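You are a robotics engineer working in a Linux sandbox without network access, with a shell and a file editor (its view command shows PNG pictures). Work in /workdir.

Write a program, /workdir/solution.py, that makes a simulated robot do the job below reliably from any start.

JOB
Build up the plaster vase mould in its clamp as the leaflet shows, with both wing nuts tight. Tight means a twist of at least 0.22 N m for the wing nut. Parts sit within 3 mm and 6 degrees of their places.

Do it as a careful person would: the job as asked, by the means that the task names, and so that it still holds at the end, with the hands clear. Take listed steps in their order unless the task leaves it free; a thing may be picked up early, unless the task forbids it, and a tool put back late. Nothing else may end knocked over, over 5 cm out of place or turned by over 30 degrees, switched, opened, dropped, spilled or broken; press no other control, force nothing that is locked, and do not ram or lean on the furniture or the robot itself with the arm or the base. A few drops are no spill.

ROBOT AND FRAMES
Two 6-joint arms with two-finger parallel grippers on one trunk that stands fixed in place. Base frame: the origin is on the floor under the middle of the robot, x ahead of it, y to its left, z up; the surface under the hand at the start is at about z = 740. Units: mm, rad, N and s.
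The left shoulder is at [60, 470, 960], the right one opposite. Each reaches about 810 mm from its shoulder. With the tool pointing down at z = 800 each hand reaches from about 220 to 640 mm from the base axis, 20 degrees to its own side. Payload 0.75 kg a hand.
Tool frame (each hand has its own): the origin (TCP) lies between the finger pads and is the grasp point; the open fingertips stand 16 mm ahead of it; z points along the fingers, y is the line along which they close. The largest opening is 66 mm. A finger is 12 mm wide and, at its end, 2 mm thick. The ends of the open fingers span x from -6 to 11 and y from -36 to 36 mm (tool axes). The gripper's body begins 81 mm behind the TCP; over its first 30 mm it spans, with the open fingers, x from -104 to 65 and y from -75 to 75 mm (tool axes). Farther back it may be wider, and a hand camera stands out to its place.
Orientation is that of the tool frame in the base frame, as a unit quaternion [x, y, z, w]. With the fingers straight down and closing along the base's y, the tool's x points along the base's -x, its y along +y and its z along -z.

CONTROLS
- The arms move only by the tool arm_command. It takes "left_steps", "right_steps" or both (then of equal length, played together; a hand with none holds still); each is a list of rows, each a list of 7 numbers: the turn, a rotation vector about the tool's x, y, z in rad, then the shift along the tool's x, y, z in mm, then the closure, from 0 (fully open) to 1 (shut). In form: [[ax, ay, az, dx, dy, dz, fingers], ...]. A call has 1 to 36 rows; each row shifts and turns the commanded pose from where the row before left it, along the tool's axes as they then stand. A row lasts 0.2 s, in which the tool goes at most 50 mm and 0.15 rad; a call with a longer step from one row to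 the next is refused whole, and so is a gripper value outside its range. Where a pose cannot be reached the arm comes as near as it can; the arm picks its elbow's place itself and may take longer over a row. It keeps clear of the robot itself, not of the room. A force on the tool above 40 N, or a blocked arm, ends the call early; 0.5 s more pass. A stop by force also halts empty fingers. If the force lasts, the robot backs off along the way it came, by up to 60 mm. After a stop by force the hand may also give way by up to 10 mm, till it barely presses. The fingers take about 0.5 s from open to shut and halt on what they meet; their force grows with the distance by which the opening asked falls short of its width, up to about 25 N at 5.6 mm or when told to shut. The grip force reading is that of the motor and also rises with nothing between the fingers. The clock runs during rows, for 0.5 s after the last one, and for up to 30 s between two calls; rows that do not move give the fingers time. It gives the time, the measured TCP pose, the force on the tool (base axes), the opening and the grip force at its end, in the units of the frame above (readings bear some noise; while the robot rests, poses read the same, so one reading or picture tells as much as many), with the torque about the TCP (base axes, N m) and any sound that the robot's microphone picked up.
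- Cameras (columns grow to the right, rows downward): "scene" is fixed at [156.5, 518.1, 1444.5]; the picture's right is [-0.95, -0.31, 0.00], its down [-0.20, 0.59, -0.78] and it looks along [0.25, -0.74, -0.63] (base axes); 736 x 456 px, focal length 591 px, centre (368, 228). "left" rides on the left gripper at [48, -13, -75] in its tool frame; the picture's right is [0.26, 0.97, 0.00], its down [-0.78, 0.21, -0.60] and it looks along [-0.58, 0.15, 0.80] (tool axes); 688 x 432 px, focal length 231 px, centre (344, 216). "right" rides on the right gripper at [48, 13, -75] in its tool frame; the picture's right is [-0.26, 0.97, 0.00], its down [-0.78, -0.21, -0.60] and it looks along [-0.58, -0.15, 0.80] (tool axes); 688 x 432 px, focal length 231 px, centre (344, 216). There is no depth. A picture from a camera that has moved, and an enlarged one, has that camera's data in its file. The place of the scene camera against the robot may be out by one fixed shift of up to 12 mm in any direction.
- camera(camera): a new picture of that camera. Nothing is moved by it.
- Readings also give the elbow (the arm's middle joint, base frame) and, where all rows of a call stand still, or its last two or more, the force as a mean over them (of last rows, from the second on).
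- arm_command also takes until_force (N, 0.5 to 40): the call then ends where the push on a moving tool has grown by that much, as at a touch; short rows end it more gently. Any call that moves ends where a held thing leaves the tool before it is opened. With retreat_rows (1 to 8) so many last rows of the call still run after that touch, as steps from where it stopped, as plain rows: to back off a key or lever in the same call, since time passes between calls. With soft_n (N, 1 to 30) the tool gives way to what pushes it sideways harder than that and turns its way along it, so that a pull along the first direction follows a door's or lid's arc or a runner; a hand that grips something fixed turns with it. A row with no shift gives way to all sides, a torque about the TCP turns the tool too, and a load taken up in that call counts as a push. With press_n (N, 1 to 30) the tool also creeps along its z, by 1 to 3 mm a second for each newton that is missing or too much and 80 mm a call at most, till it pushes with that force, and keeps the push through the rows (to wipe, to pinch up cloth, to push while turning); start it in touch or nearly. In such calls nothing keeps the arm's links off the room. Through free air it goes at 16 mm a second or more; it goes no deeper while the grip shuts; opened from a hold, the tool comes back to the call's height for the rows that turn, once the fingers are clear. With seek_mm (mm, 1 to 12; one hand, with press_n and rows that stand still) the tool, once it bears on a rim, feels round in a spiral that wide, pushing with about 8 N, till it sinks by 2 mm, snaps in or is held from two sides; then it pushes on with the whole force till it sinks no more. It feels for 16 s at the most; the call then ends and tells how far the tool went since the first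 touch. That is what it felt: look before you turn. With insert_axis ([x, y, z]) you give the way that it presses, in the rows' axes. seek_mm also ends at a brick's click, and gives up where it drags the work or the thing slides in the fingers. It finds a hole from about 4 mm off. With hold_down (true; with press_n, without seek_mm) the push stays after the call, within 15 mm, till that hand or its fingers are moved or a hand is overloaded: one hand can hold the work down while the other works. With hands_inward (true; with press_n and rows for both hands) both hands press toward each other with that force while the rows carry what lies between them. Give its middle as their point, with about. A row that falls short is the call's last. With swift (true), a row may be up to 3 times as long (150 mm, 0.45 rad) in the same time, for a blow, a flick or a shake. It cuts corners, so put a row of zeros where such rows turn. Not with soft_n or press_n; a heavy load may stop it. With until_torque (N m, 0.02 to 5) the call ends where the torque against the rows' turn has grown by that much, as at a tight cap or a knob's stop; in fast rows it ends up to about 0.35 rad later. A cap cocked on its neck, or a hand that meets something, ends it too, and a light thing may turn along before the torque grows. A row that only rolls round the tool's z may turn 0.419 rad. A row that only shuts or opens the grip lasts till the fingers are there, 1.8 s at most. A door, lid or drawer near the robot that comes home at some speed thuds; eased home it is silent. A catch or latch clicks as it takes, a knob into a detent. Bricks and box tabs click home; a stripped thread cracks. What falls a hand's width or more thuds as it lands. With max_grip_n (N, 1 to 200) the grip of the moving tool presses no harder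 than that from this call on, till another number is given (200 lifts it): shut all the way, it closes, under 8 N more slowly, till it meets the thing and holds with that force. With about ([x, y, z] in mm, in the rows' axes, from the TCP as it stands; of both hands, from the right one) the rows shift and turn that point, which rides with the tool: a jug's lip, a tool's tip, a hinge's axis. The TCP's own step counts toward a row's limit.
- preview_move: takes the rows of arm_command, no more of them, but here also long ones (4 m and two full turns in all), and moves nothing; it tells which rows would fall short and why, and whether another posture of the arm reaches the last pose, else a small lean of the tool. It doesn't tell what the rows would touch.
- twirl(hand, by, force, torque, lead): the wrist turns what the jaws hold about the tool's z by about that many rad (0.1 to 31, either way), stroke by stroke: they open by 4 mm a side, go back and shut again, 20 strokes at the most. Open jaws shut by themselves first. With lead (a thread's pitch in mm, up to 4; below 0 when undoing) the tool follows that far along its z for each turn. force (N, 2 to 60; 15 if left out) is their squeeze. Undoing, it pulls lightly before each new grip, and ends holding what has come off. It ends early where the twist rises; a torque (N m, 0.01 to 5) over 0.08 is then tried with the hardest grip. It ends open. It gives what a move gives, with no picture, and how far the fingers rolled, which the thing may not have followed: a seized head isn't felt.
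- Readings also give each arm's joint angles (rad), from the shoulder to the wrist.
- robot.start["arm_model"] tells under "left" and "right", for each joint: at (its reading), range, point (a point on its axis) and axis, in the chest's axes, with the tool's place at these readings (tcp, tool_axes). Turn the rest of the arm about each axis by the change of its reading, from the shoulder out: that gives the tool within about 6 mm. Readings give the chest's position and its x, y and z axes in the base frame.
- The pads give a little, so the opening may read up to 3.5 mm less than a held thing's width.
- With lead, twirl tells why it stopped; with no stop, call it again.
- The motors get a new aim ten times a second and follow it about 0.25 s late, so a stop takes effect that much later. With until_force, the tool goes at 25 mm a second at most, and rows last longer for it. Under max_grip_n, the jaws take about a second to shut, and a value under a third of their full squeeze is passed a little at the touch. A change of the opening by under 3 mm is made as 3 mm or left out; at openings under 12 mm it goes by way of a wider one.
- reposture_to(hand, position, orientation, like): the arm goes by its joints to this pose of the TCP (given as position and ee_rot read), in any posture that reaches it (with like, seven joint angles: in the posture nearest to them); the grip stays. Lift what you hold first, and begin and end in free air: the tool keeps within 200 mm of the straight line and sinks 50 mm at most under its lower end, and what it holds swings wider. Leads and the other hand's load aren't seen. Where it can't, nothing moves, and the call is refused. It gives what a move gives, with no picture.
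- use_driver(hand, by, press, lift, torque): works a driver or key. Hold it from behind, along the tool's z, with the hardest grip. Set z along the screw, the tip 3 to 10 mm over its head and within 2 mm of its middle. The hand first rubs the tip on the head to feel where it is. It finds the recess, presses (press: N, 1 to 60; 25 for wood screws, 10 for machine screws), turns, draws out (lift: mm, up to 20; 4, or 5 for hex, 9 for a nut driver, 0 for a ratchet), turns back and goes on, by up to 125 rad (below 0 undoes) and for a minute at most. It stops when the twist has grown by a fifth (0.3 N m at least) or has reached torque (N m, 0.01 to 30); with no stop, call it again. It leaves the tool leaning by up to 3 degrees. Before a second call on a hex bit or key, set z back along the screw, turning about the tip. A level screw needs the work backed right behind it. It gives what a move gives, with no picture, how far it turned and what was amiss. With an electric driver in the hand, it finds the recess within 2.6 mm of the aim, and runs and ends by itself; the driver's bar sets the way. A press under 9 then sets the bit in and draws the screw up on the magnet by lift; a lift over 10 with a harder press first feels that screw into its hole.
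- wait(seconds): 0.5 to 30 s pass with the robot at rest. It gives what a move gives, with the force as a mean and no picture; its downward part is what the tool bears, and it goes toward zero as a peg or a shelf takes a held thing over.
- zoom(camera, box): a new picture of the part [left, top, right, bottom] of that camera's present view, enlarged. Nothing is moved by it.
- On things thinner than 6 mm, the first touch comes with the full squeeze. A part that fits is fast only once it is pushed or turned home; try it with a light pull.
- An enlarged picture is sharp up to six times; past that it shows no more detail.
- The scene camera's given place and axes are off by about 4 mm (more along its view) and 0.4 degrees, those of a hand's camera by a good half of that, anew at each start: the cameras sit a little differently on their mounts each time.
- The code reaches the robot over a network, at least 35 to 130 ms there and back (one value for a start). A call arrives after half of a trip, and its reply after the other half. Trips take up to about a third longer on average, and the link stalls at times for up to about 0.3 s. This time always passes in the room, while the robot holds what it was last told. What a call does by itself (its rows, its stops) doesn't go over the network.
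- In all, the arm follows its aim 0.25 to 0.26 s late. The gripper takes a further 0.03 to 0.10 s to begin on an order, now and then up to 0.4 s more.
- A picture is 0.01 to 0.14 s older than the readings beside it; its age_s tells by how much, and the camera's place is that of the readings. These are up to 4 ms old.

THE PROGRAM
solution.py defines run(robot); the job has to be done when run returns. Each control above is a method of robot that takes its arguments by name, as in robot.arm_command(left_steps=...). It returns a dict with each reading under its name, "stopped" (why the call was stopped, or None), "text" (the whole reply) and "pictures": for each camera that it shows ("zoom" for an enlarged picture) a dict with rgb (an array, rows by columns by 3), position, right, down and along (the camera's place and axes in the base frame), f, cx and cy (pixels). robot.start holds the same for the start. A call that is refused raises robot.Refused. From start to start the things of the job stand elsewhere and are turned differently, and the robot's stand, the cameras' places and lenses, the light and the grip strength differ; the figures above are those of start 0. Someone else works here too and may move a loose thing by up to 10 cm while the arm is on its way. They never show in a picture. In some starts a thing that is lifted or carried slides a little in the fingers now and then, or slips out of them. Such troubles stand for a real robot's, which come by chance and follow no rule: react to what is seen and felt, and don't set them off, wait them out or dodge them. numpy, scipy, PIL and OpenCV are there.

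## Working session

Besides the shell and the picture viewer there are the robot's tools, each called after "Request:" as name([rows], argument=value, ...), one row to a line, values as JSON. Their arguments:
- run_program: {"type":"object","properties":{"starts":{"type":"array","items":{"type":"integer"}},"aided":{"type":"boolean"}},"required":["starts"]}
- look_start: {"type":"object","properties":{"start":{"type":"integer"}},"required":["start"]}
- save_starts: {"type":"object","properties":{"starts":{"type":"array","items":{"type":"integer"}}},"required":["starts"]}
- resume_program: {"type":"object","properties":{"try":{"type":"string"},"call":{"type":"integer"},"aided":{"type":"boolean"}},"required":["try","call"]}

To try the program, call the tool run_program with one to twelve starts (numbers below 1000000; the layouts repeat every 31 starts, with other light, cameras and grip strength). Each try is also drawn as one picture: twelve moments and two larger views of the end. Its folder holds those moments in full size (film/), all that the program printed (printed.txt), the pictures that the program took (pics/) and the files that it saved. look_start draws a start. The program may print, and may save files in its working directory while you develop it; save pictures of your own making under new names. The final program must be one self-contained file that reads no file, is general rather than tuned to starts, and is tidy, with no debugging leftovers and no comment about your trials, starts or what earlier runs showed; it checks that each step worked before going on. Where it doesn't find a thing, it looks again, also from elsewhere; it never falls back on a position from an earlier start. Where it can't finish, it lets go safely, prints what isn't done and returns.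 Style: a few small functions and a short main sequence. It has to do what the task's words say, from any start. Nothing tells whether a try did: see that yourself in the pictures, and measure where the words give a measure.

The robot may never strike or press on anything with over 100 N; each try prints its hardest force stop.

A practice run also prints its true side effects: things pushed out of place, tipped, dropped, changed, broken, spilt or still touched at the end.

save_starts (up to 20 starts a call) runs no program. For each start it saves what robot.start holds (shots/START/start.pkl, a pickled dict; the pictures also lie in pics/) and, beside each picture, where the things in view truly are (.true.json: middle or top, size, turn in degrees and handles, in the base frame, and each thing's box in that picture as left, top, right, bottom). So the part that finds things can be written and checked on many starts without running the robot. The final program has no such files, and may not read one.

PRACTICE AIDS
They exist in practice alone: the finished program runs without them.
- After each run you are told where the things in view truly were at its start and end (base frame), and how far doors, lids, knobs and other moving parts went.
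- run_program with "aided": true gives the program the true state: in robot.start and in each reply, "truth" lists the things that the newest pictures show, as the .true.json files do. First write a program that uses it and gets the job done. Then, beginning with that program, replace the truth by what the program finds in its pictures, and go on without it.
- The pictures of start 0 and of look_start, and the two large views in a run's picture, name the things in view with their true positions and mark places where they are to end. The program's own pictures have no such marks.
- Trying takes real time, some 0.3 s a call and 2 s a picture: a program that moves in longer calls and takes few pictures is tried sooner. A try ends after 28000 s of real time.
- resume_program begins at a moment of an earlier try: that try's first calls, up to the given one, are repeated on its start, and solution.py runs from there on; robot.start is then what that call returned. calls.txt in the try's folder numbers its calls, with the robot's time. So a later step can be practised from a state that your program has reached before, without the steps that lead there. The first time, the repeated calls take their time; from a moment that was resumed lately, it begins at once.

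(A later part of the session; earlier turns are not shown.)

View /workdir/pics/m.png

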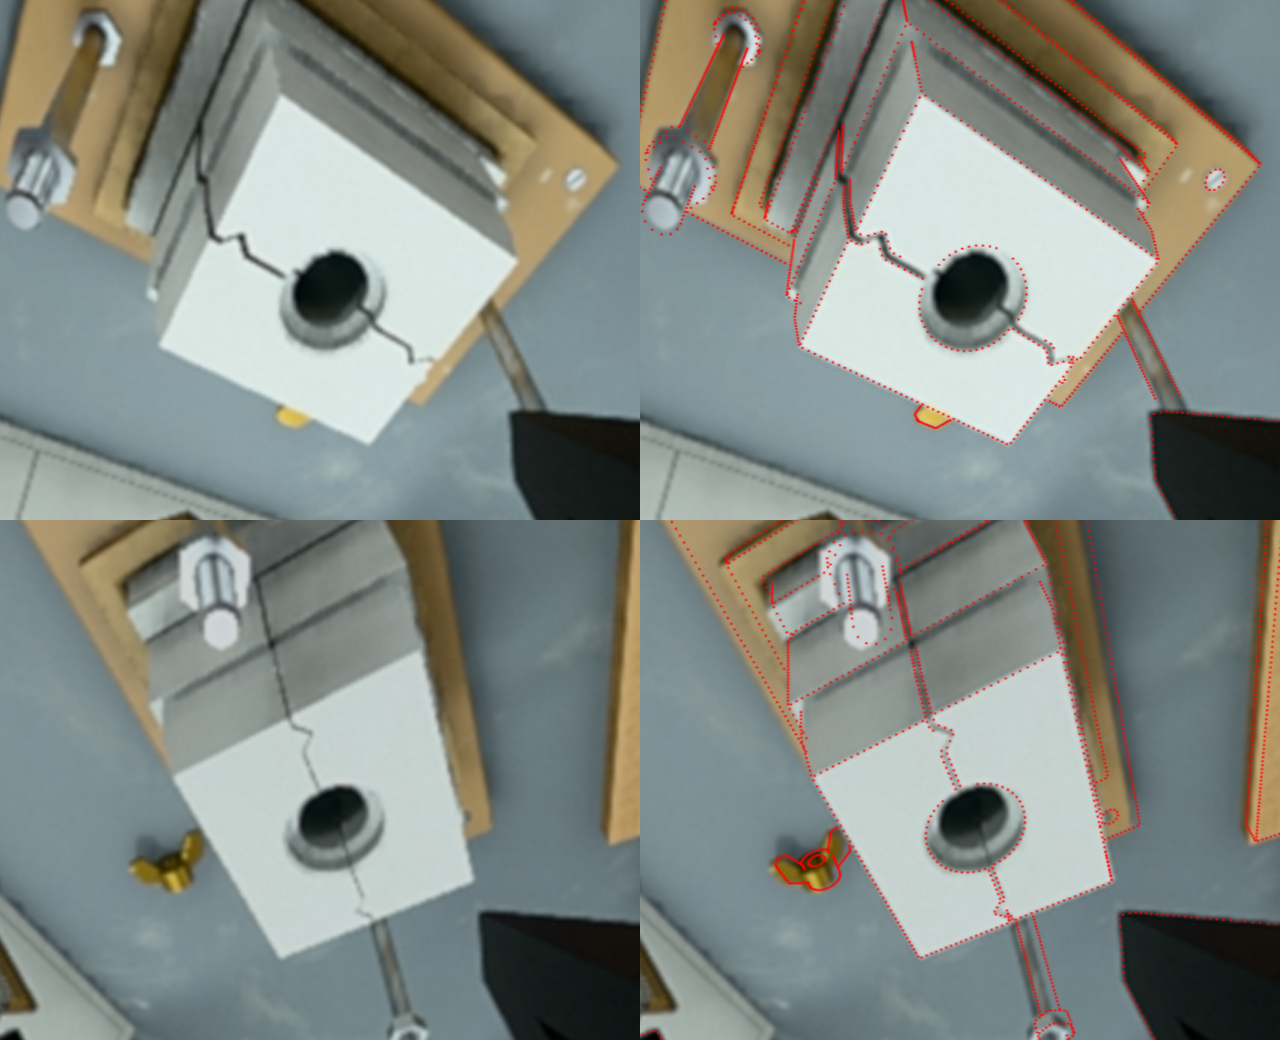

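```bash
cd /workdir && ls && wc -l src/*.py && cat src/s1*.py src/s2*.py
```

```text
bak
build.sh
dev
pics
runs
shots
solution.py
src
start0
   96 src/s1_geom.py
  219 src/s2_shapes.py
  187 src/s3_arm.py
  119 src/s4_vision.py
  154 src/s5_world.py
  102 src/s6_search.py
  331 src/s7_plan.py
  589 src/s8_skills.py
   98 src/s9_main.py
 1895 total
"""Builds the plaster vase mould in its clamp and tightens both wing nuts.

Every part has a small edge model. The hand cameras fit these models, and one
filter keeps both the parts' poses and each arm's true kinematics up to date.
Units: mm and rad. Poses are 4 x 4 matrices, or stacks of them.
"""
import collections
import contextlib
import functools
import itertools

import cv2
import numpy as np
from numpy.linalg import inv, norm
from scipy.spatial import ConvexHull
from scipy.spatial.transform import Rotation

TABLE = 740.0
OPEN = 66.0
TIPS = np.array([3.0, 0, 12])
ROD_X, ROD_TOP = 82.0, 162.0
SNUG, TIGHT = .25, .4
X, Y, Z = 0, 1, 2
PI = np.pi
DEG = PI / 180


class Trouble(Exception):
    """A step did not work."""


class Slid(Trouble):
    """The held thing has moved in the fingers, so that its way has to be planned anew."""


class NoWay(Trouble):
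    """No chain of grasps brings a thing to its place."""


# ------------------------------------------------------------------ poses

def shift(x=0.0, y=0.0, z=0.0):
    p = np.stack(np.broadcast_arrays(x, y, z), -1)
    T = np.tile(np.eye(4), p.shape[:-1] + (1, 1))
    T[..., :3, 3] = p
    return T


def turn(axis, angle):
    T = np.tile(np.eye(4), np.shape(angle) + (1, 1))
    i, j = (axis + 1) % 3, (axis + 2) % 3
    T[..., i, i] = T[..., j, j] = np.cos(angle)
    T[..., j, i] = np.sin(angle)
    T[..., i, j] = -T[..., j, i]
    return T


def pose(v):
    """Pose from a shift and a rotation vector."""
    v = np.array(v, float)
    T = shift(v[..., 0], v[..., 1], v[..., 2])
    T[..., :3, :3] = Rotation.from_rotvec(v[..., 3:]).as_matrix()
    return T


def vector(T):
    """Shift and rotation vector of a pose."""
    return np.concatenate([T[..., :3, 3], Rotation.from_matrix(T[..., :3, :3]).as_rotvec()], -1)


def nudge(T, v):
    """T shifted, and turned about its own origin, along the outer axes."""
    D = pose(v)
    out = D @ T
    out[..., :3, 3] = T[..., :3, 3] + D[..., :3, 3]
    return out


def apply(T, points):
    return points @ np.swapaxes(T[..., :3, :3], -1, -2) + T[..., None, :3, 3]


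def line(A, B, step=5.0):
    """Poses along the straight way from A to B, without A."""
    v = np.r_[B[:3, 3] - A[:3, 3], vector(B @ inv(A))[3:]]
    n = int(max(norm(v[:3]), 150 * norm(v[3:])) / step) + 1
    return nudge(A, np.arange(1, n + 1)[:, None] / n * v)


def heading(T):
    return np.arctan2(T[..., 1, 0], T[..., 0, 0])


def wrap(angle, period=2 * PI):
    return (angle + period / 2) % period - period / 2


# ----------------------------------------------------------------- shapes

def rect(x0, x1, y0, y1, z):
    return np.array([[x0, y0, z], [x1, y0, z], [x1, y1, z], [x0, y1, z]], float)


def box(a, b, z):
    return rect(-a, a, -b, b, z)


def ring(r, z, x=0, y=0, n=24):
    a = np.arange(n) * 2 * PI / n
    return np.c_[x + r * np.cos(a), y + r * np.sin(a), np.full(n, z)]


def sample(a, b, step):
    """Points along the segments from a to b, and the segment that each lies on."""
    counts = np.maximum(1, np.round(norm(b - a, axis=1) / step)).astype(int)
    i = np.repeat(np.arange(len(a)), counts)
    t = np.concatenate([(np.arange(c) + .5) / c for c in counts])
    return a[i] + t[:, None] * (b - a)[i], i


class Shape:
    """Edges for the cameras to match, and convex solids that hide and obstruct."""

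    def __init__(self, colour=None, top=np.inf):
        self.colour, self.top = colour, top
        self.edges, self.solids, self.corners, self.wires = [], [], [], []

    def outline(self, points, facing=(0, 0, 1), closed=True):
        """Edges drawn on a face."""
        points = np.array(points, float)
        pairs = list(zip(points, np.roll(points, -1, 0)))
        self.edges += [(a, b, facing, facing, True) for a, b in (pairs if closed else pairs[:-1])]

    def block(self, low, high, edges="", solid=True, hole=False):
        """The solid between two rings. edges names its Low, High and Side edges that show;
        a small letter stands for those that show only in outline."""
        low, high = np.array(low), np.array(high)
        middle = (low.mean(0) + high.mean(0)) / 2
        sides = np.cross(np.roll(low, -1, 0) - low, high - low)
        sides *= np.sign(((low - middle) * sides).sum(1))[:, None] * (-1 if hole else 1)
        up = np.tile(high.mean(0) - middle, (len(low), 1))
        kinds = {"l": (low, np.roll(low, -1, 0), sides, -up), "h": (high, np.roll(high, -1, 0), sides, up),
                 "s": (low, high, sides, np.roll(sides, 1, 0))}
        for letter in edges:
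            self.edges += [(*edge, letter.isupper()) for edge in zip(*kinds[letter.lower()])]
        if solid and not hole:
            corners = np.vstack([low, high])
            planes = np.unique(ConvexHull(corners).equations.round(4), axis=0)
            self.solids.append((planes, corners.min(0), corners.max(0)))
            self.corners.append(corners)
            self.wires += [sample(a, b, 7)[0] for a, b, _, _ in kinds.values()] + [corners]

    def done(self, step=2.0):
        self.wire = np.vstack(self.wires)
        self.low, self.high = self.wire.min(0), self.wire.max(0)
        self.middle = (self.low + self.high) / 2
        self.radius = norm(self.wire - self.middle, axis=1).max()
        if self.edges:
            a, b, one, other, sharp = (np.array(column) for column in zip(*self.edges))
            points, i = sample(a, b, step)
            mixed = np.argsort(np.arange(len(i)) * .618034 % 1)
            i, self.points, self.step = i[mixed], points[mixed], step
            self.edge, self.along = i, ((b - a) / norm(b - a, axis=1)[:, None])[i]
            self.faces, self.sharp = np.array([one[i], other[i]], float), sharp[i]
        return self

    def lowest(self, T):
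        """How far the shape is above the table at poses T."""
        return (T[..., 2, :3] @ np.vstack(self.corners).T).min(-1) + T[..., 2, 3] - TABLE

    def facing(self, eye, which=slice(None)):
        """Which edge points are turned towards an eye, or each of several."""
        one, other = (eye @ F.T > (F * self.points[which]).sum(1) for F in self.faces[:, which])
        return (one != other) | (one & self.sharp[which])

    def hides(self, points, eye, grow=-.15):
        hidden = np.zeros(len(points), bool)
        for planes, _, _ in self.solids:
            a, b = (p @ planes[:, :3].T + planes[:, 3] - grow for p in (points, eye))
            t = a / np.where(a == b, 1e-9, a - b)
            enter = np.where(a > 0, np.where(b > 0, 2, t), 0).max(1)
            hidden |= enter < np.where((a <= 0) & (b > 0), t, 1).min(1)
        return hidden

    def gaps(self, points, limit):
        """For each row of points, about its least distance from the solids, if under limit."""
        gaps = np.full(len(points), float(limit))
        rows, columns = np.nonzero(((points > self.low - limit) & (points < self.high + limit)).all(-1))
        points = points[rows, columns]
        for planes, low, high in self.solids:
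            near = ((points > low - limit) & (points < high + limit)).all(-1)
            np.minimum.at(gaps, rows[near], (points[near] @ planes[:, :3].T + planes[:, 3]).max(1))
        return gaps


def clamp_shape():
    s = Shape("wood", top=18)
    s.block(box(104.6, 61.7, 0), box(104.6, 61.7, 17), "LHS")
    s.block(box(66.9, 50.9, 17), box(66.9, 50.9, 25.2), "LHS")
    s.outline(box(59, 42.8, 25.2))
    for x in (-ROD_X, ROD_X):
        s.block(ring(3.8, 24, x, n=12), ring(3.8, 131.4, x, n=12), "s")
        s.block(ring(3.7, 139, x, n=12), ring(3.7, ROD_TOP - 1.5, x, n=12), "hs")
        for z in (17, 131.4):
            s.block(ring(7.4, z, x, n=6), ring(7.4, z + 6.6, x, n=6), "LHs")
        for y in (-49.1, 49.1):
            s.outline(ring(3.8, 18.3, 92.2 * np.sign(x), y, 12))
    return s.done()


def foot_shape():
    s = Shape("plaster", top=18)
    s.block(box(56.2, 40.2, 0), box(56.2, 40.2, 17.2), "LS")
    s.block(ring(18, 17.2), ring(18, 26.8), "LHs")
    for side in (-1, 1):
        s.block(*(rect(side * x, side * 56.2, -40.2, 40.2, z) for x, z in ((44.4, 17.2), (46.3, 24.4))), "HS")
        s.outline([[-44.4, side * 40.2, 17.2], [44.4, side * 40.2, 17.2]], closed=False)
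    return s.done()


def half_shape():
    s = Shape("plaster")
    levels = [(44, 40, 0), (44, 40, 44.6), (41.1, 37.2, 44.6), (41.1, 37.2, 61.5), (39.2, 35.2, 80)]
    for low, high, edges in ((0, 1, "LS"), (2, 3, "S"), (3, 4, "S")):
        s.block(*(rect(-x, x, 0, y, z) for x, y, z in (levels[low], levels[high])), edges, solid=low == 0)
    for side in (-1, 1):
        s.block(rect(side * 15, side * 40.5, 0, 36.6, 44), rect(side * 15, side * 39.2, 0, 35.2, 80))
    s.block(rect(-15, 15, 15, 36.6, 44), rect(-15, 15, 15, 35.2, 80))
    s.outline(rect(-44, 44, 0, 40, 44.6)[[1, 2, 3, 0]], closed=False)
    s.outline([*rect(-39.2, 39.2, 0, 35.2, 80)[[1, 2, 3, 0]], [-36.5, 0, 80], [-32.5, 4, 80], [-28.5, 0, 80],
               *ring(15, 78.3)[12::-1], [28.8, 0, 80], [32.5, -3.7, 80], [36.2, 0, 80]])
    s.outline([[32.5, -3.7, 0], [32.5, -3.7, 80]], (0, -1, 0), closed=False)
    return s.done()


def band_shape():
    s = Shape("blue")
    s.block(box(45.4, 41.5, .3), box(45.4, 41.5, 15.5), "lhs", solid=False)
    s.block(box(42.5, 38.4, .3), box(41.8, 38, 15.5), "lh", hole=True)
    for side in (-1, 1):
        for wall in ((-45.4, 45.4, side * 38.4, side * 41.5), (side * 42.5, side * 45.4, -41.5, 41.5)):
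            s.block(rect(*wall, .3), rect(*wall, 15.5))
        s.block(*(rect(-6.6, 6.6, 1, 15, side * y)[:, [0, 2, 1]] for y in (40, 60.5)), "hs")
    return s.done()


def collar_shape():
    s = Shape("plaster")
    s.block(ring(27.05, 7.3, n=36), ring(27.05, 28.7, n=36), "LHs")
    s.block(ring(14.5, 0), ring(14.5, 7.3), "ls")
    s.outline(ring(18.8, 28.7))
    return s.done()


def bar_shape():
    s = Shape("wood")
    s.block(box(100, 23, 0), box(100, 23, 13.7), "LHS")
    for r, x in ((4.6, -ROD_X), (13.7, 0), (4.6, ROD_X)):
        s.outline(ring(r, 13.7, x))
        s.outline(ring(r, 0, x), (0, 0, -1))
    return s.done()


def nut_shape():
    s = Shape("brass")
    s.block(ring(8.45, 0), ring(8.45, 11), "lhs")
    s.outline(ring(4.3, 11, n=12))
    s.outline(ring(4.3, 0, n=12), (0, 0, -1))
    wing = (7.5, 3), (17.3, 8.3), (19.1, 18.1), (17.6, 20.6), (12.3, 20.3), (7.25, 11.6)
    for side in (-1, 1):
        s.block(*([[side * x, y, z] for x, z in wing] for y in (-1.8, 1.8)), "lhs")
    return s.done(1.0)


@functools.lru_cache(64)
def finger_shape(opening):
    """The fingers in their tool frame."""
    s = Shape()
    levels = [(-1.7, 8, 0, 1.8, 16.44), (-16.1, 16.1, 4, 19.9, -24), (-23.5, 19, 4.5, 25, -36),
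              (-29, 28, 5.5, 26.5, -46), (-29, 28, 5.5, 26.5, -56), (-20, 20, 3, 26.5, -76)]
    for side in (-1, 1):
        rings = [rect(x0, x1, side * (opening / 2 + y0), side * (opening / 2 + y1), z) for x0, x1, y0, y1, z in levels]
        for k in range(len(rings) - 1):
            s.block(rings[k], rings[k + 1], "" if k else "ls")
    return s.done(1.0)


def body_shape():
    """The gripper's body, its camera and the wrist in the tool frame, with a margin."""
    s = Shape()
    for x0, x1, y, z0, z1 in ((-28, 33, 79, -77, -105), (-48, 48, 45, -97, -245),
                              (-110, -45, 27, -93, -155), (40, 71, 33, -65, -112)):
        s.block(rect(x0, x1, -y, y, z0), rect(x0, x1, -y, y, z1))
    return s.done()


def leaflet_shape():
    s = Shape()
    s.block(rect(0, 250, -210, 210, 0), rect(152, 250, -210, 210, 265))
    s.outline([[3, -210, 2], [3, 210, 2], [156, 210, 265], [156, -210, 265]], (-2, 0, 1))
    s.wires = s.corners
    return s.done()


def fence_shape():
    """Room kept free round the work, measured from the clamp along the base's axes: the second leaflet,
    the other tools on the left and the slab roller on the right."""
    s = Shape()
    s.block(rect(260, 400, 165, 600, 0), rect(165, 400, 165, 600, 275))
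    for *ground, height in ((-175, 260, 316, 600, 35), (38, 72, 363, 397, 189),
                            (39, 74, -700, -266, 102), (60, 400, -700, -360, 140)):
        s.block(rect(*ground, 0), rect(*ground, height))
    s.wires = s.corners
    return s.done()
```

```bash
cd /workdir && cat src/s8*.py
```

```text
# ---------------------------------------------------------------- looking

def look(world, arm, anew=None):
    """Takes a picture with an arm's camera and learns from it. Returns which things were there."""
    arm.view = View(world.robot.camera(camera=arm.side)["pictures"][arm.side])
    world.moved(arm)
    return world.see(arm, anew)


def park(world, arm):
    T = shift(230, 400 * arm.sign, 1080) @ turn(Y, PI)
    if norm((arm.tool() - T)[:3, 3]) > 70:
        travel(world, arm, T)


def call_up(world, arm):
    """Gets the other arm out of this one's way, unless it is holding something out."""
    if not world.other(arm).held:
        park(world, world.other(arm))


def view_from(world, arm, point, yaw, distance=370):
    """Points the camera past the open fingers at a place, leaning as far as the reach demands.
    Returns whether it got there."""
    eye = arm.lens[:3, 3] + distance * np.array([-.2, .05 * arm.sign, .98])
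    T = shift(*point) @ turn(Z, yaw) @ turn(Y, PI - np.arange(-5, 36, 5) * DEG) @ shift(*-eye)
    cost = strain(arm, T) + (25 - arm_clearance(arm, T, obstacles(world)))
    if cost.min() < 20:
        with contextlib.suppress(Trouble):
            call_up(world, arm)
            arm.closure = 0.0
            travel(world, arm, T[cost.argmin()])
            return True
    return False


def bench(world):
    """The part of the table on which things may lie."""
    return world.clamp.pose[:2, 3] + [[-260, -330], [200, 330]]


def find_clamp(world):
    zone = np.array([[300, -300], [700, 250]])
    for y, arm in itertools.product((-30, -130, 70), world.arms):
        if view_from(world, arm, (470, y, TABLE), -45 * DEG * arm.sign, 400):
            look(world, arm)
            T, score = search(world, world.clamp, [Shot(world, arm, zone)], zone)
            world.put(world.clamp, T @ turn(Z, PI * (np.sin(heading(T)) < 0)), [40, 40, .1, .05, .05, 10])
            world.learn(world.relative(arm, world.clamp)[1], np.diag(np.array([6, 6, 1e3, 9, 9, .04]) ** -2.), np.zeros(6))
            if world.measure(arm, world.clamp) and world.clamp.support > .65:
                return
            world.clamp.pose = None
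    raise Trouble("the clamp was not found")


def locate(world, thing, shots, zone):
    """Searches pictures for a thing; it stays as it was thought to be if they do not show it."""
    before, thing.pose = thing.pose, None
    T, score = search(world, thing, shots, zone)
    U, rival = search(world, thing, shots, zone, fallen=True) if thing.disturbed and score < .42 else (T, 0)
    thing.pose = before
    if rival > max(.36, score + .08):
        world.put(thing, U, [4, 4, 3, 4, 4, 4])
    elif score > .32:
        world.put(thing, T, thing.on_table(4))
    return thing.pose is not before


def find_leaflet(world, shots):
    """Measures how much room the leaflet leaves behind the clamp."""
    x, y, yaw = np.mgrid[110:220:2, -71:-38:4, -6:6.1:1.5].reshape(3, -1)
    T = shift(x, y) @ turn(Z, yaw * DEG)
    found, shown = sum(shot.votes(LEAFLET, shift(*world.clamp.pose[:3, 3]) @ T, 100, 2) for shot in shots)
    score = found / (shown + 20)
    if score.max() > .5:
        world.leaflet = T[score.argmax()]


def survey(world, turned=0.0):
    """Looks over the table from both sides and searches for the things that are lost."""
    shots = []
    for arm in world.arms:
        for x, y, yaw in ((0, 0, -45), (-140, 190, 0), (90, 190, 0), (-20, 200, -60)):
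            if view_from(world, arm, world.clamp.pose[:3, 3] + [x, y * arm.sign, 0], yaw * DEG * arm.sign + turned):
                look(world, arm)
                shots.append(Shot(world, arm, bench(world)))
    if not shots:
        return
    for thing in world.things:
        if thing.pose is None:
            locate(world, thing, shots, bench(world))
    for shot in shots:
        shot.focus(world, "plaster")
    find_leaflet(world, shots)


def search_for_lost(world):
    """Looks over the table, each time from other sides, till all things are found."""
    for turned in (0, .4, -.4, None):
        lost = [thing for thing in world.things if thing.pose is None]
        if lost and turned is None:
            raise Trouble(f"the {lost[0].name} was not found")
        for thing in lost:
            thing.placed = False
        if lost:
            survey(world, turned)


def locate_near(world, arm, thing, reach):
    """Searches an arm's last picture round the place where a thing lay."""
    zone = thing.pose[:2, 3] + [[-reach], [reach]]
    return (locate(world, thing, [Shot(world, arm, bench(world))], zone) and world.measure(arm, thing)
            and clearance(thing.shape, thing.pose[None], surroundings(world))[0] > -10)


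def misfit(thing):
    """The nearest place in a thing's seat, and its offset from there: sideways, upwards, tilt and turn."""
    places = thing.seat.on() @ thing.seat.places
    k = abs(wrap(heading(places) - heading(thing.pose))).argmin()
    v = vector(inv(places[k]) @ thing.pose)
    return places[k], np.array([norm(v[:2]), abs(v[2]), norm(v[3:5]) / DEG, abs(v[5]) / DEG * (len(places) < 3)])


def fit_in_seat(world, arm, thing):
    """Fits a thing in the clamp. It is taken to lie right down in it, unless the picture shows it tipped."""
    place, wide = misfit(thing)[0], [3, 3, 5, 8, 8, 3]
    if thing in world.nuts:
        turned = shift(*place[:2, 3], thing.pose[2, 3]) @ turn(Z, heading(thing.pose) + np.arange(6) * PI / 6)
        return world.choose(arm, thing, [(T, [.7, .7, 4, 1.5, 1.5, 12], 0) for T in turned])

    def level():
        return shift(*thing.pose[:2, 3], place[2, 3]) @ turn(Z, heading(thing.pose)), [4, 4, .3, .3, .3, 3], .3

    tipped = [place @ shift(z=12) @ turn(axis, angle) for axis in (X, Y) for angle in (-.35, .35)]
    there = world.choose(arm, thing, [level(), *((T, wide, 0) for T in (thing.pose, *tipped))])
    return world.choose(arm, thing, [level()]) if misfit(thing)[1][2] < 3.5 else there


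def inspect(world, thing, yaws=(-45, 0, -80)):
    """Looks at a thing in the clamp from above, from one of some sides."""
    thought, middle = thing.pose, apply(thing.pose, thing.shape.middle[None])[0]
    for arm, yaw in itertools.product(sorted(world.arms, key=lambda a: norm(a.tool()[:3, 3] - middle)), yaws):
        if view_from(world, arm, middle, yaw * DEG * arm.sign, 270):
            world.put(thing, thought, [3, 3, 5, 8, 8, 3])
            look(world, arm)
            thing.pose = thought
            if fit_in_seat(world, arm, thing):
                return
    thing.pose = None
    raise Trouble(f"the {thing.name} does not show in the clamp")


def find_again(world, arm, thing):
    """Checks a thing's pose from close by; someone may have moved it."""
    world.loosen(thing, [1.5, 1.5, 0, 0, 0, 1.5])
    if look(world, arm)[thing] and thing.support > .6:
        return
    world.doubt(arm)
    thing.disturbed = True
    if thing.placed:
        inspect(world, thing)
    elif not thing.holder and not locate_near(world, arm, thing, 130):
        thing.pose = None
    raise Trouble(f"the {thing.name} is not where it was")


def check_hold(world, arm, slide=.5):
    """Measures how the held thing sits in the fingers. Returns how far it has moved in them, or None
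    if it does not show there."""
    thing, before = arm.held, apply(arm.held.pose, arm.held.shape.wire)
    for spread in (slide, 4):
        world.loosen(thing, spread * np.array([1, .3, 1, 1, 3, 1]))
        seen = look(world, arm, thing if spread > slide else None)[thing]
        if arm.width > 4 and (seen is None or seen and (thing.support > .6 or spread > slide)):
            return norm(apply(thing.pose, thing.shape.wire) - before, axis=1).max()
    return None


def confirm_hold(world, arm, slide=.5):
    moved = check_hold(world, arm, slide)
    if moved is None:
        raise Trouble(f"the {arm.held.name} does not show in the fingers")
    if moved > 8:
        raise Slid(f"the {arm.held.name} has slid in the fingers")


# --------------------------------------------------------------- handling

def reach_for(world, arm, thing, grasp):
    """Brings the open fingers round a thing. Returns whether they got there."""
    call_up(world, arm)
    arm.closure = 1 - grasp.opening / OPEN
    travel(world, arm, clear_of(entry(world.where(thing), grasp)))
    find_again(world, arm, thing)
    arm.move(clear_of(entry(world.where(thing), grasp), 15))
    find_again(world, arm, thing)
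    T = entry(world.where(thing), grasp)
    arm.move(clear_of(T, 0), T @ shift(z=-10))
    arm.trim(T @ shift(z=-10), TIPS, [1.5, 1.5, 3, .04, .04, .04])
    if norm(arm.offset(T @ shift(z=-10), TIPS)[:3]) > 6:
        return False
    arm.move(T, step=4)
    return True


def grips(world, thing, grasp, width):
    """Whether the fingers have closed on a thing well enough to lift it. Any hold will do to shift a nut.
    A half that is taken askew turns towards the pads with each try, and is only lifted askew in the end."""
    if grasp.use == "shift" and thing in world.halves:
        return -6.5 < width - grasp.width < 1.2 + thing.misses ** 2
    return width > 4 if only_shifts(world, thing, grasp) else -6.5 < width - grasp.width < 5 + grasp.cost


def only_shifts(world, thing, grasp):
    return thing in world.nuts and grasp.cost > 4


def pick(world, arm, thing, grasp, lift=30):
    """Takes a thing from where it lies, or from the other hand."""
    giver, placed = thing.holder, thing.placed
    if reach_for(world, arm, thing, grasp):
        T, lay = arm.tool(), world.where(thing)
        arm.grip(0)
        if grips(world, thing, grasp, arm.width):
            arm.held, arm.grasp, thing.disturbed, thing.placed = thing, grasp, True, False
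            world.put(thing, inv(T) @ lay, [1.5, 1, 1.5, 2.5, 6, 3], arm)
            world.loosen(thing, [0] * 6 + [min(20, 2 * grasp.cost) * (grasp.use != "final")], T[2, :3])
            if giver:
                giver.held = None
                giver.grip(giver.width + 10)
                giver.move(giver.tool() @ shift(z=-50), step=5)
                park(world, giver)
            arm.move(shift(z=lift) @ arm.tool(), step=6)
            if check_hold(world, arm) is not None or giver or only_shifts(world, thing, grasp) and arm.width > 4:
                if clearance(thing.shape, world.where(thing)[None], surroundings(world))[0] < 6:
                    draw_out(world, arm)
                return
            arm.move(T, step=4, touching=True)
            world.put(thing, lay, thing.on_table(3))
    let_go(arm, grasp.opening)
    thing.disturbed, thing.placed, thing.misses = True, placed, thing.misses + 1
    world.loosen(thing, thing.on_table(5))
    find_again(world, arm, thing)
    raise Trouble(f"the fingers missed the {thing.name}")


def carry(world, arm, place):
    """Takes the held thing to a pose. It may swing or slide on the way, so it is looked at before it goes down."""
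    for path in filter(None, ways(world, arm, place @ inv(arm.held.pose))):
        arm.follow(path)
        confirm_hold(world, arm)


def let_go(arm, opening):
    """Opens the fingers and backs out."""
    arm.held = None
    arm.grip(min(opening, OPEN))
    T = arm.tool()
    arm.move(clear_of(T, 0), clear_of(T), step=6)


def set_down(world, arm, spot):
    """Puts the held thing on the table, and looks where it has stayed."""
    thing = arm.held
    try:
        carry(world, arm, shift(z=30) @ spot)
    except Trouble as trouble:
        if isinstance(trouble, Slid) or arm.width < 4:
            raise
        travel(world, arm, shift(z=30) @ spot @ inv(thing.pose))
    T = spot @ inv(thing.pose)
    T = shift(z=max(0, 1 - finger_shape(arm.width).lowest(T))) @ T
    arm.move(shift(z=8) @ T)
    arm.trim(shift(z=8) @ T, TIPS, [4, 4, 3, .02, .02, .06], 3)
    arm.sink((arm.tool() - T)[2, 3] + 1)
    world.put(thing, spot, thing.on_table(3.5))
    thing.relays += 1
    let_go(arm, arm.width + 12)
    if not look(world, arm)[thing] or thing in world.nuts:
        if not locate_near(world, arm, thing, 40):
            thing.pose = None


def put_aside(world, arm):
    """Sets what a hand holds down on a free spot nearby."""
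    others = obstacles(world)
    spots = free_spots(world, arm.held, others, 9.0)
    T = spots @ inv(arm.held.pose)
    cost = strain(arm, T, .2) + norm((T - arm.tool())[:, :2, 3], axis=1) / 50 - clearance(arm.held.shape, spots, others)
    tried = np.argsort(cost)[:min(60, np.isfinite(cost).sum())]
    cost = cost[tried] + [crowding(arm, arm.grasp.opening, U, others, others) for U in T[tried]]
    if not np.isfinite(cost).any():
        raise Trouble(f"found no spot for the {arm.held.name}")
    set_down(world, arm, spots[tried[cost.argmin()]])


Seat = collections.namedtuple("Seat", "on places rim throat slack tolerance aside", defaults=[0])


def line_up(world, arm, target):
    """Brings the held thing to rest just over its seat's rim, so that it will sink through the tool pose target()."""
    thing, seat, size, slack = arm.held, arm.held.seat, arm.held.shape.radius, arm.held.seat.slack
    within = [slack, slack, 2, max(.015, .7 / size), max(.015, .7 / size), 1.4 * slack / size]

    def above():
        return arm.tool(arm.raised(arm.joints(target())[0], seat.rim + 4 - seat.throat))

    arm.move(shift(z=6) @ above())
    confirm_hold(world, arm)
    arm.move(above(), step=3)
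    for _ in range(3):
        arm.trim(above(), thing.pose[:3, 3], within, 6)
        confirm_hold(world, arm, .2)
        if abs(arm.offset(above(), thing.pose[:3, 3]) / within).max() < 1.6:
            break
    arm.settle(1)


def finger_gap(world, arm):
    """The room that a finger needs between the held half and the one in the clamp."""
    if arm.grasp.use != "wide" or not any(half.placed for half in world.halves):
        return 0
    return 4 + .45 * (80 - apply(inv(arm.held.pose), finger_shape(arm.width).wire)[:, 2].min())


def insert(world, arm, goal):
    """Lowers the held thing into its seat and lets go. It meets the seat at the height seat.rim above
    its place, and at seat.throat it has to be within seat.slack."""
    thing, seat, gap = arm.held, arm.held.seat, finger_gap(world, arm)
    place, aside = inv(seat.on()) @ goal, max(seat.aside, gap)
    underside = thing.shape.wire[thing.shape.wire[:, 2] < thing.shape.low[2] + .1]

    def target(up, out):
        return shift(z=up) @ seat.on() @ place @ shift(y=out) @ inv(thing.pose)

    def heights():
        return apply(inv(seat.on() @ place) @ world.where(thing), underside)[:, 2]

    def sink_to(height):
        arm.sink(heights().mean() - height)
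        for other in world.things:
            if other.placed:
                world.loosen(other, [.6, .6, .1, .1, .1, .4])
        check_hold(world, arm)

    carry(world, arm, target(seat.rim + 22, aside + 3 * seat.aside) @ thing.pose)
    for guess in shift(*np.vstack([np.zeros((2, 3)), ring(2.5 * seat.slack, 0, n=5)[[0, 2, 4, 1, 3]]]).T):
        line_up(world, arm, lambda: guess @ target(seat.throat, aside))
        if thing in world.nuts:
            if start_thread(world, arm):
                return leave_in_place(world, arm)
        else:
            sink_to(max(2, seat.rim - 9))
            if heights().mean() < seat.rim - 3 and heights().max() < seat.rim - 1:
                if not gap:
                    arm.move(target(3, 0), step=2, touching=True)
                    arm.trim(target(3, 0), thing.pose[:3, 3], [.7, .7, 2.5, .02, .02, .015], 5)
                sink_to(-1.5)
                if heights().mean() < 3.5:
                    return leave_in_place(world, arm, cramped=gap > 0)
        arm.move(shift(z=max(0, seat.rim + 8 - heights().mean())) @ arm.tool(), touching=True)
    raise Trouble(f"the {thing.name} does not go into its place")


def leave_in_place(world, arm, cramped=False):
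    """Lets go of a thing in its seat. Where it is cramped, the hand first stops pressing, so that it does not drop."""
    if cramped:
        arm.follow(arm.raised(arm.q, [.3]), touching=True)
    world.put(arm.held, world.where(arm.held), [1.5, 1.5, 1.5, 1, 1, 2])
    arm.held.placed = True
    let_go(arm, arm.width + (4 if cramped else 12))


def pushes(opening):
    """Tool poses that touch the back of a half low down, with nothing but a fingertip."""
    angles = np.arange(12) * PI / 6
    leans = turn(Z, angles)[:, None] @ turn(Y, np.array([20, 30, 40, 48]) * DEG)
    T = (leans[:, :, None] @ turn(Z, angles) @ turn(Y, PI) @ shift(z=-16.44)).reshape(-1, 4, 4)
    _, y, z = np.moveaxis(apply(T, finger_shape(opening).wire), -1, 0)
    tip, rest = np.where(z < 8, y, np.inf).min(1), np.where((z > 15) & (z < 80), y, np.inf).min(1)
    return (shift(0, 40 - tip, 9 - z.min(1)) @ T)[rest > tip + 1]


def push_home(world, half, gap):
    """Pushes a half along the foot piece up to its place. Returns whether a hand could get behind it."""
    def tool(push, out):
        return misfit(half)[0] @ shift(y=out) @ push

    others, ways_in = obstacles(world), pushes(14)
    options = [(cost, arm, push) for arm in world.arms for cost, push in
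               zip(strain(arm, tool(ways_in, 0)) + strain(arm, tool(ways_in, gap + 12)), ways_in) if cost < np.inf]
    options = [(cost + 3 * crowding(arm, 14, tool(push, gap + 12), others, others), arm, push)
               for cost, arm, push in sorted(options, key=lambda option: option[0])[:60]]
    cost, arm, push = min(options, key=lambda option: option[0], default=(np.inf,) * 3)
    if cost < np.inf:
        call_up(world, arm)
        arm.closure = 1 - 14 / OPEN
        travel(world, arm, clear_of(tool(push, gap + 12), 20))
        look(world, arm)
        arm.move(tool(push, gap + 10), step=5)
        look(world, arm)
        arm.move(tool(push, 2), step=2, touching=True)
        arm.trim(tool(push, 0), np.array([0, 0, 16.44]), [.6, 3, 3, .05, .05, .05], 5)
        arm.move(tool(push, 12), clear_of(tool(push, 12), 20), step=4, touching=True)
        world.put(half, misfit(half)[0], [2, 2, .3, .3, .3, 2])
    return cost < np.inf


def draw_home(world, half):
    """Takes a half with one finger in its neck, and draws it along the foot piece up to its place."""
    place, others = misfit(half)[0], obstacles(world, [half])
    loose = obstacles(world, [thing for thing in world.things if thing.placed])
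    options = [(strain(arm, (half.pose @ g.pose)[None])[0] + crowding(arm, g.opening, half.pose @ g.pose, others, loose), arm, g)
               for arm in world.arms for g in GRASPS[half.name] if g.use == "final"]
    cost, arm, grasp = min(options, key=lambda option: option[0])
    if cost < np.inf:
        pick(world, arm, half, grasp, lift=1)
        T = shift(z=1) @ place @ inv(half.pose)
        arm.move(T, step=1, touching=True)
        arm.trim(T, half.pose[:3, 3], [.6, .6, 2, .02, .02, .015], 5)
        arm.sink(2.5)
        leave_in_place(world, arm)


def sits(world, thing, ease):
    """Whether a thing is right in its place, a half after sliding it home. In doubt it is looked at from a second side."""
    for yaws in [(-45, 0, -80), (-80, 0, -45)] * (1 + (thing in world.halves)):
        place, off = misfit(thing)
        gap = (inv(place) @ thing.pose)[1, 3]
        if thing in world.halves and 1.8 < gap < 22 and off[2] < 5 and not push_home(world, thing, gap):
            draw_home(world, thing)
        inspect(world, thing, yaws)
        if thing in world.nuts or (misfit(thing)[1] < [min(thing.seat.tolerance + ease, 3), 2.8, 3.5, 4]).all():
            return True
    return False


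def recover(world, thing):
    """After trouble: notes whether the thing has left the fingers. It may have stayed in its seat."""
    arm = thing.holder
    if arm and arm.width < 4:
        world.put(thing, world.where(thing), [3] * 6)
        thing.placed = (misfit(thing)[1][:2] < [12, 50]).all()
        thing.pose = misfit(thing)[0] if thing.placed else None
        with contextlib.suppress(Trouble):
            let_go(arm, OPEN)


def find_plan(world, thing, ahead=()):
    with contextlib.suppress(NoWay):
        return plan(world, thing, not ahead, ahead)
    return None


def make_room(world, thing):
    """Looks afresh at a thing for which no way was found, and moves aside what blocks it."""
    if thing.holder:
        put_aside(world, thing.holder)
    elif not thing.placed:
        thing.pose = None
    search_for_lost(world)
    if find_plan(world, thing):
        return
    loose = [t for t in world.things[1:] if t is not thing and not t.placed]
    for other in loose + world.halves[1:] * (thing is world.halves[0]):
        lay, other.pose = other.pose, None
        leg, other.pose = find_plan(world, thing), lay
        if leg and find_plan(world, other, leg.room):
            return bring(world, other, leg.room)
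    raise Trouble(f"found no way to move the {thing.name}")


def bring(world, thing, ahead=()):
    """Puts a thing in its seat, unless it sits there; returns how often it was set in. If it is not its turn
    yet, only moves it clear of what will be there first (ahead), to where it can be had afterwards."""
    direct, troubles, seatings, blocked = not ahead, 0, 0, False
    for _ in range(40):
        search_for_lost(world)
        if blocked and not ahead:
            make_room(world, thing)
        try:
            if thing.placed and not ahead and sits(world, thing, abs(seatings - 1) / 2):
                return seatings
            leg = plan(world, thing, direct, ahead)
            if leg.arm is not thing.holder:
                pick(world, leg.arm, thing, leg.grasp)
            elif leg.kind == "air":
                carry(world, leg.arm, leg.end)
            elif leg.kind == "goal":
                insert(world, leg.arm, leg.end)
                seatings += 1
            else:
                set_down(world, leg.arm, leg.end)
                if ahead:
                    return 0
            direct, blocked = direct or not (ahead or thing.holder), False
        except Slid as trouble:
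            note(trouble)
        except Trouble as trouble:
            troubles, blocked = troubles + 1, isinstance(trouble, NoWay)
            recover(world, thing)
            if troubles > 7 or blocked and ahead:
                raise
            note(trouble)
            direct = not ahead and (blocked or not thing.holder or troubles % 2)
    raise Trouble(f"the {thing.name} does not get to its place")


def note(trouble):
    print("Trying again:", trouble)


# --------------------------------------------------------------- screwing

def start_thread(world, arm):
    """Turns the held nut a little way onto its rod, pressing lightly. Returns whether it then resists a pull."""
    nut = arm.held
    arm.follow(arm.raised(arm.q, -np.arange(2, 11, 2)), touching=True)
    axis = shift(*world.where(nut)[:3, 3])
    path, possible = arm.joints(axis @ turn(Z, -np.arange(1, 11) * 6 * DEG) @ inv(axis) @ shift(z=-2) @ arm.tool())
    possible &= (abs(np.diff([arm.q, *path], axis=0)).max(1) < .3) & (path[:, 2] > min(.42, arm.q[2]))
    path = path[np.logical_and.accumulate(possible)]
    if len(path):
        arm.follow(path, touching=True)
    low = arm.tool()[2, 3]
    with contextlib.suppress(Trouble):
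        arm.follow(arm.raised(arm.q, [4, 8]), touching=True)
    if arm.tool()[2, 3] > low + 3.5:
        return False
    arm.follow(arm.raised(arm.q, [-.5]), touching=True)
    return True


def fork_post(world, nut):
    """The arm, and the tilt of its hand, with which a nut is best turned."""
    tilts = turn(Z, np.arange(12) * PI / 6)[:, None] @ turn(Y, np.arange(0, 29, 2) * DEG)
    tilts = (tilts @ turn(Z, -np.arange(12) * PI / 6)[:, None]).reshape(-1, 1, 4, 4)
    T = shift(*nut.pose[:3, 3]) @ tilts @ turn(Y, PI) @ turn(Z, np.arange(4) * PI / 2) @ shift(z=-26)
    cost = np.array([strain(arm, T, .5).min(1) for arm in world.arms]) + 40 * (1 - tilts[:, 0, 2, 2])
    side, k = np.unravel_index(cost.argmin(), cost.shape)
    return world.arms[side], tilts[k, 0]


def fork_pose(world, arm, nut, tilt):
    """The hand with its fingertips on both sides of the hub, between the wings, rolled well back."""
    height = world.bar.pose[2, 3] + 14 + 6 + 15 * np.sqrt(1 - tilt[2, 2] ** 2)
    T = shift(*nut.pose[:2, 3], height) @ tilt @ turn(Z, heading(nut.pose) + np.array([0, PI])) @ turn(Y, PI)
    T = T @ turn(Z, .25) @ shift(z=-16.44)
    return T[abs(arm.joints(T)[0][:, 5] + 1.3).argmin()]


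def stroke(world, arm, nut, tilt, torque):
    """Turns a nut as far as the wrist goes, with the open fingers as a fork. Returns whether it resists with that torque."""
    arm.closure = 1 - 26 / OPEN
    travel(world, arm, fork_pose(world, arm, nut, tilt) @ shift(z=-30))
    find_again(world, arm, nut)
    T = fork_pose(world, arm, nut, tilt)
    arm.move(T @ shift(z=-18), T, step=5, touching=True)
    arm.trim(T, np.array([0, 0, 16.44]), [1.5, 1.5, 1.5, .06, .06, .15], 4)
    start, tight = arm.q[5], False
    if arm.roll(2.85 - arm.aim[5], until_torque=.15):
        while arm.aim[5] < 2.95 and not tight:
            arm.roll(.04)
            tight = arm.twist > torque
    nut.pose = nut.pose @ turn(Z, -max(0, arm.q[5] - start - .6))
    world.loosen(nut, [.3, .3, .7, .5, .5, 12])
    arm.roll(arm.q[5] - .3 - arm.aim[5])
    arm.send([arm.aim])
    arm.move(arm.tool() @ shift(z=-30), step=6)
    return tight


def screw(world, nut, torque):
    """Runs a nut down onto the bar and tightens it. Returns whether that worked."""
    arm, tilt = fork_post(world, nut)
    call_up(world, arm)
    for _ in range(22):
        try:
            if stroke(world, arm, nut, tilt, torque):
                find_again(world, arm, nut)
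                if (nut.pose - world.bar.pose)[2, 3] < 18.5:
                    return True
        except Trouble as trouble:
            note(trouble)
            if nut.pose is None:
                break
    return False
```

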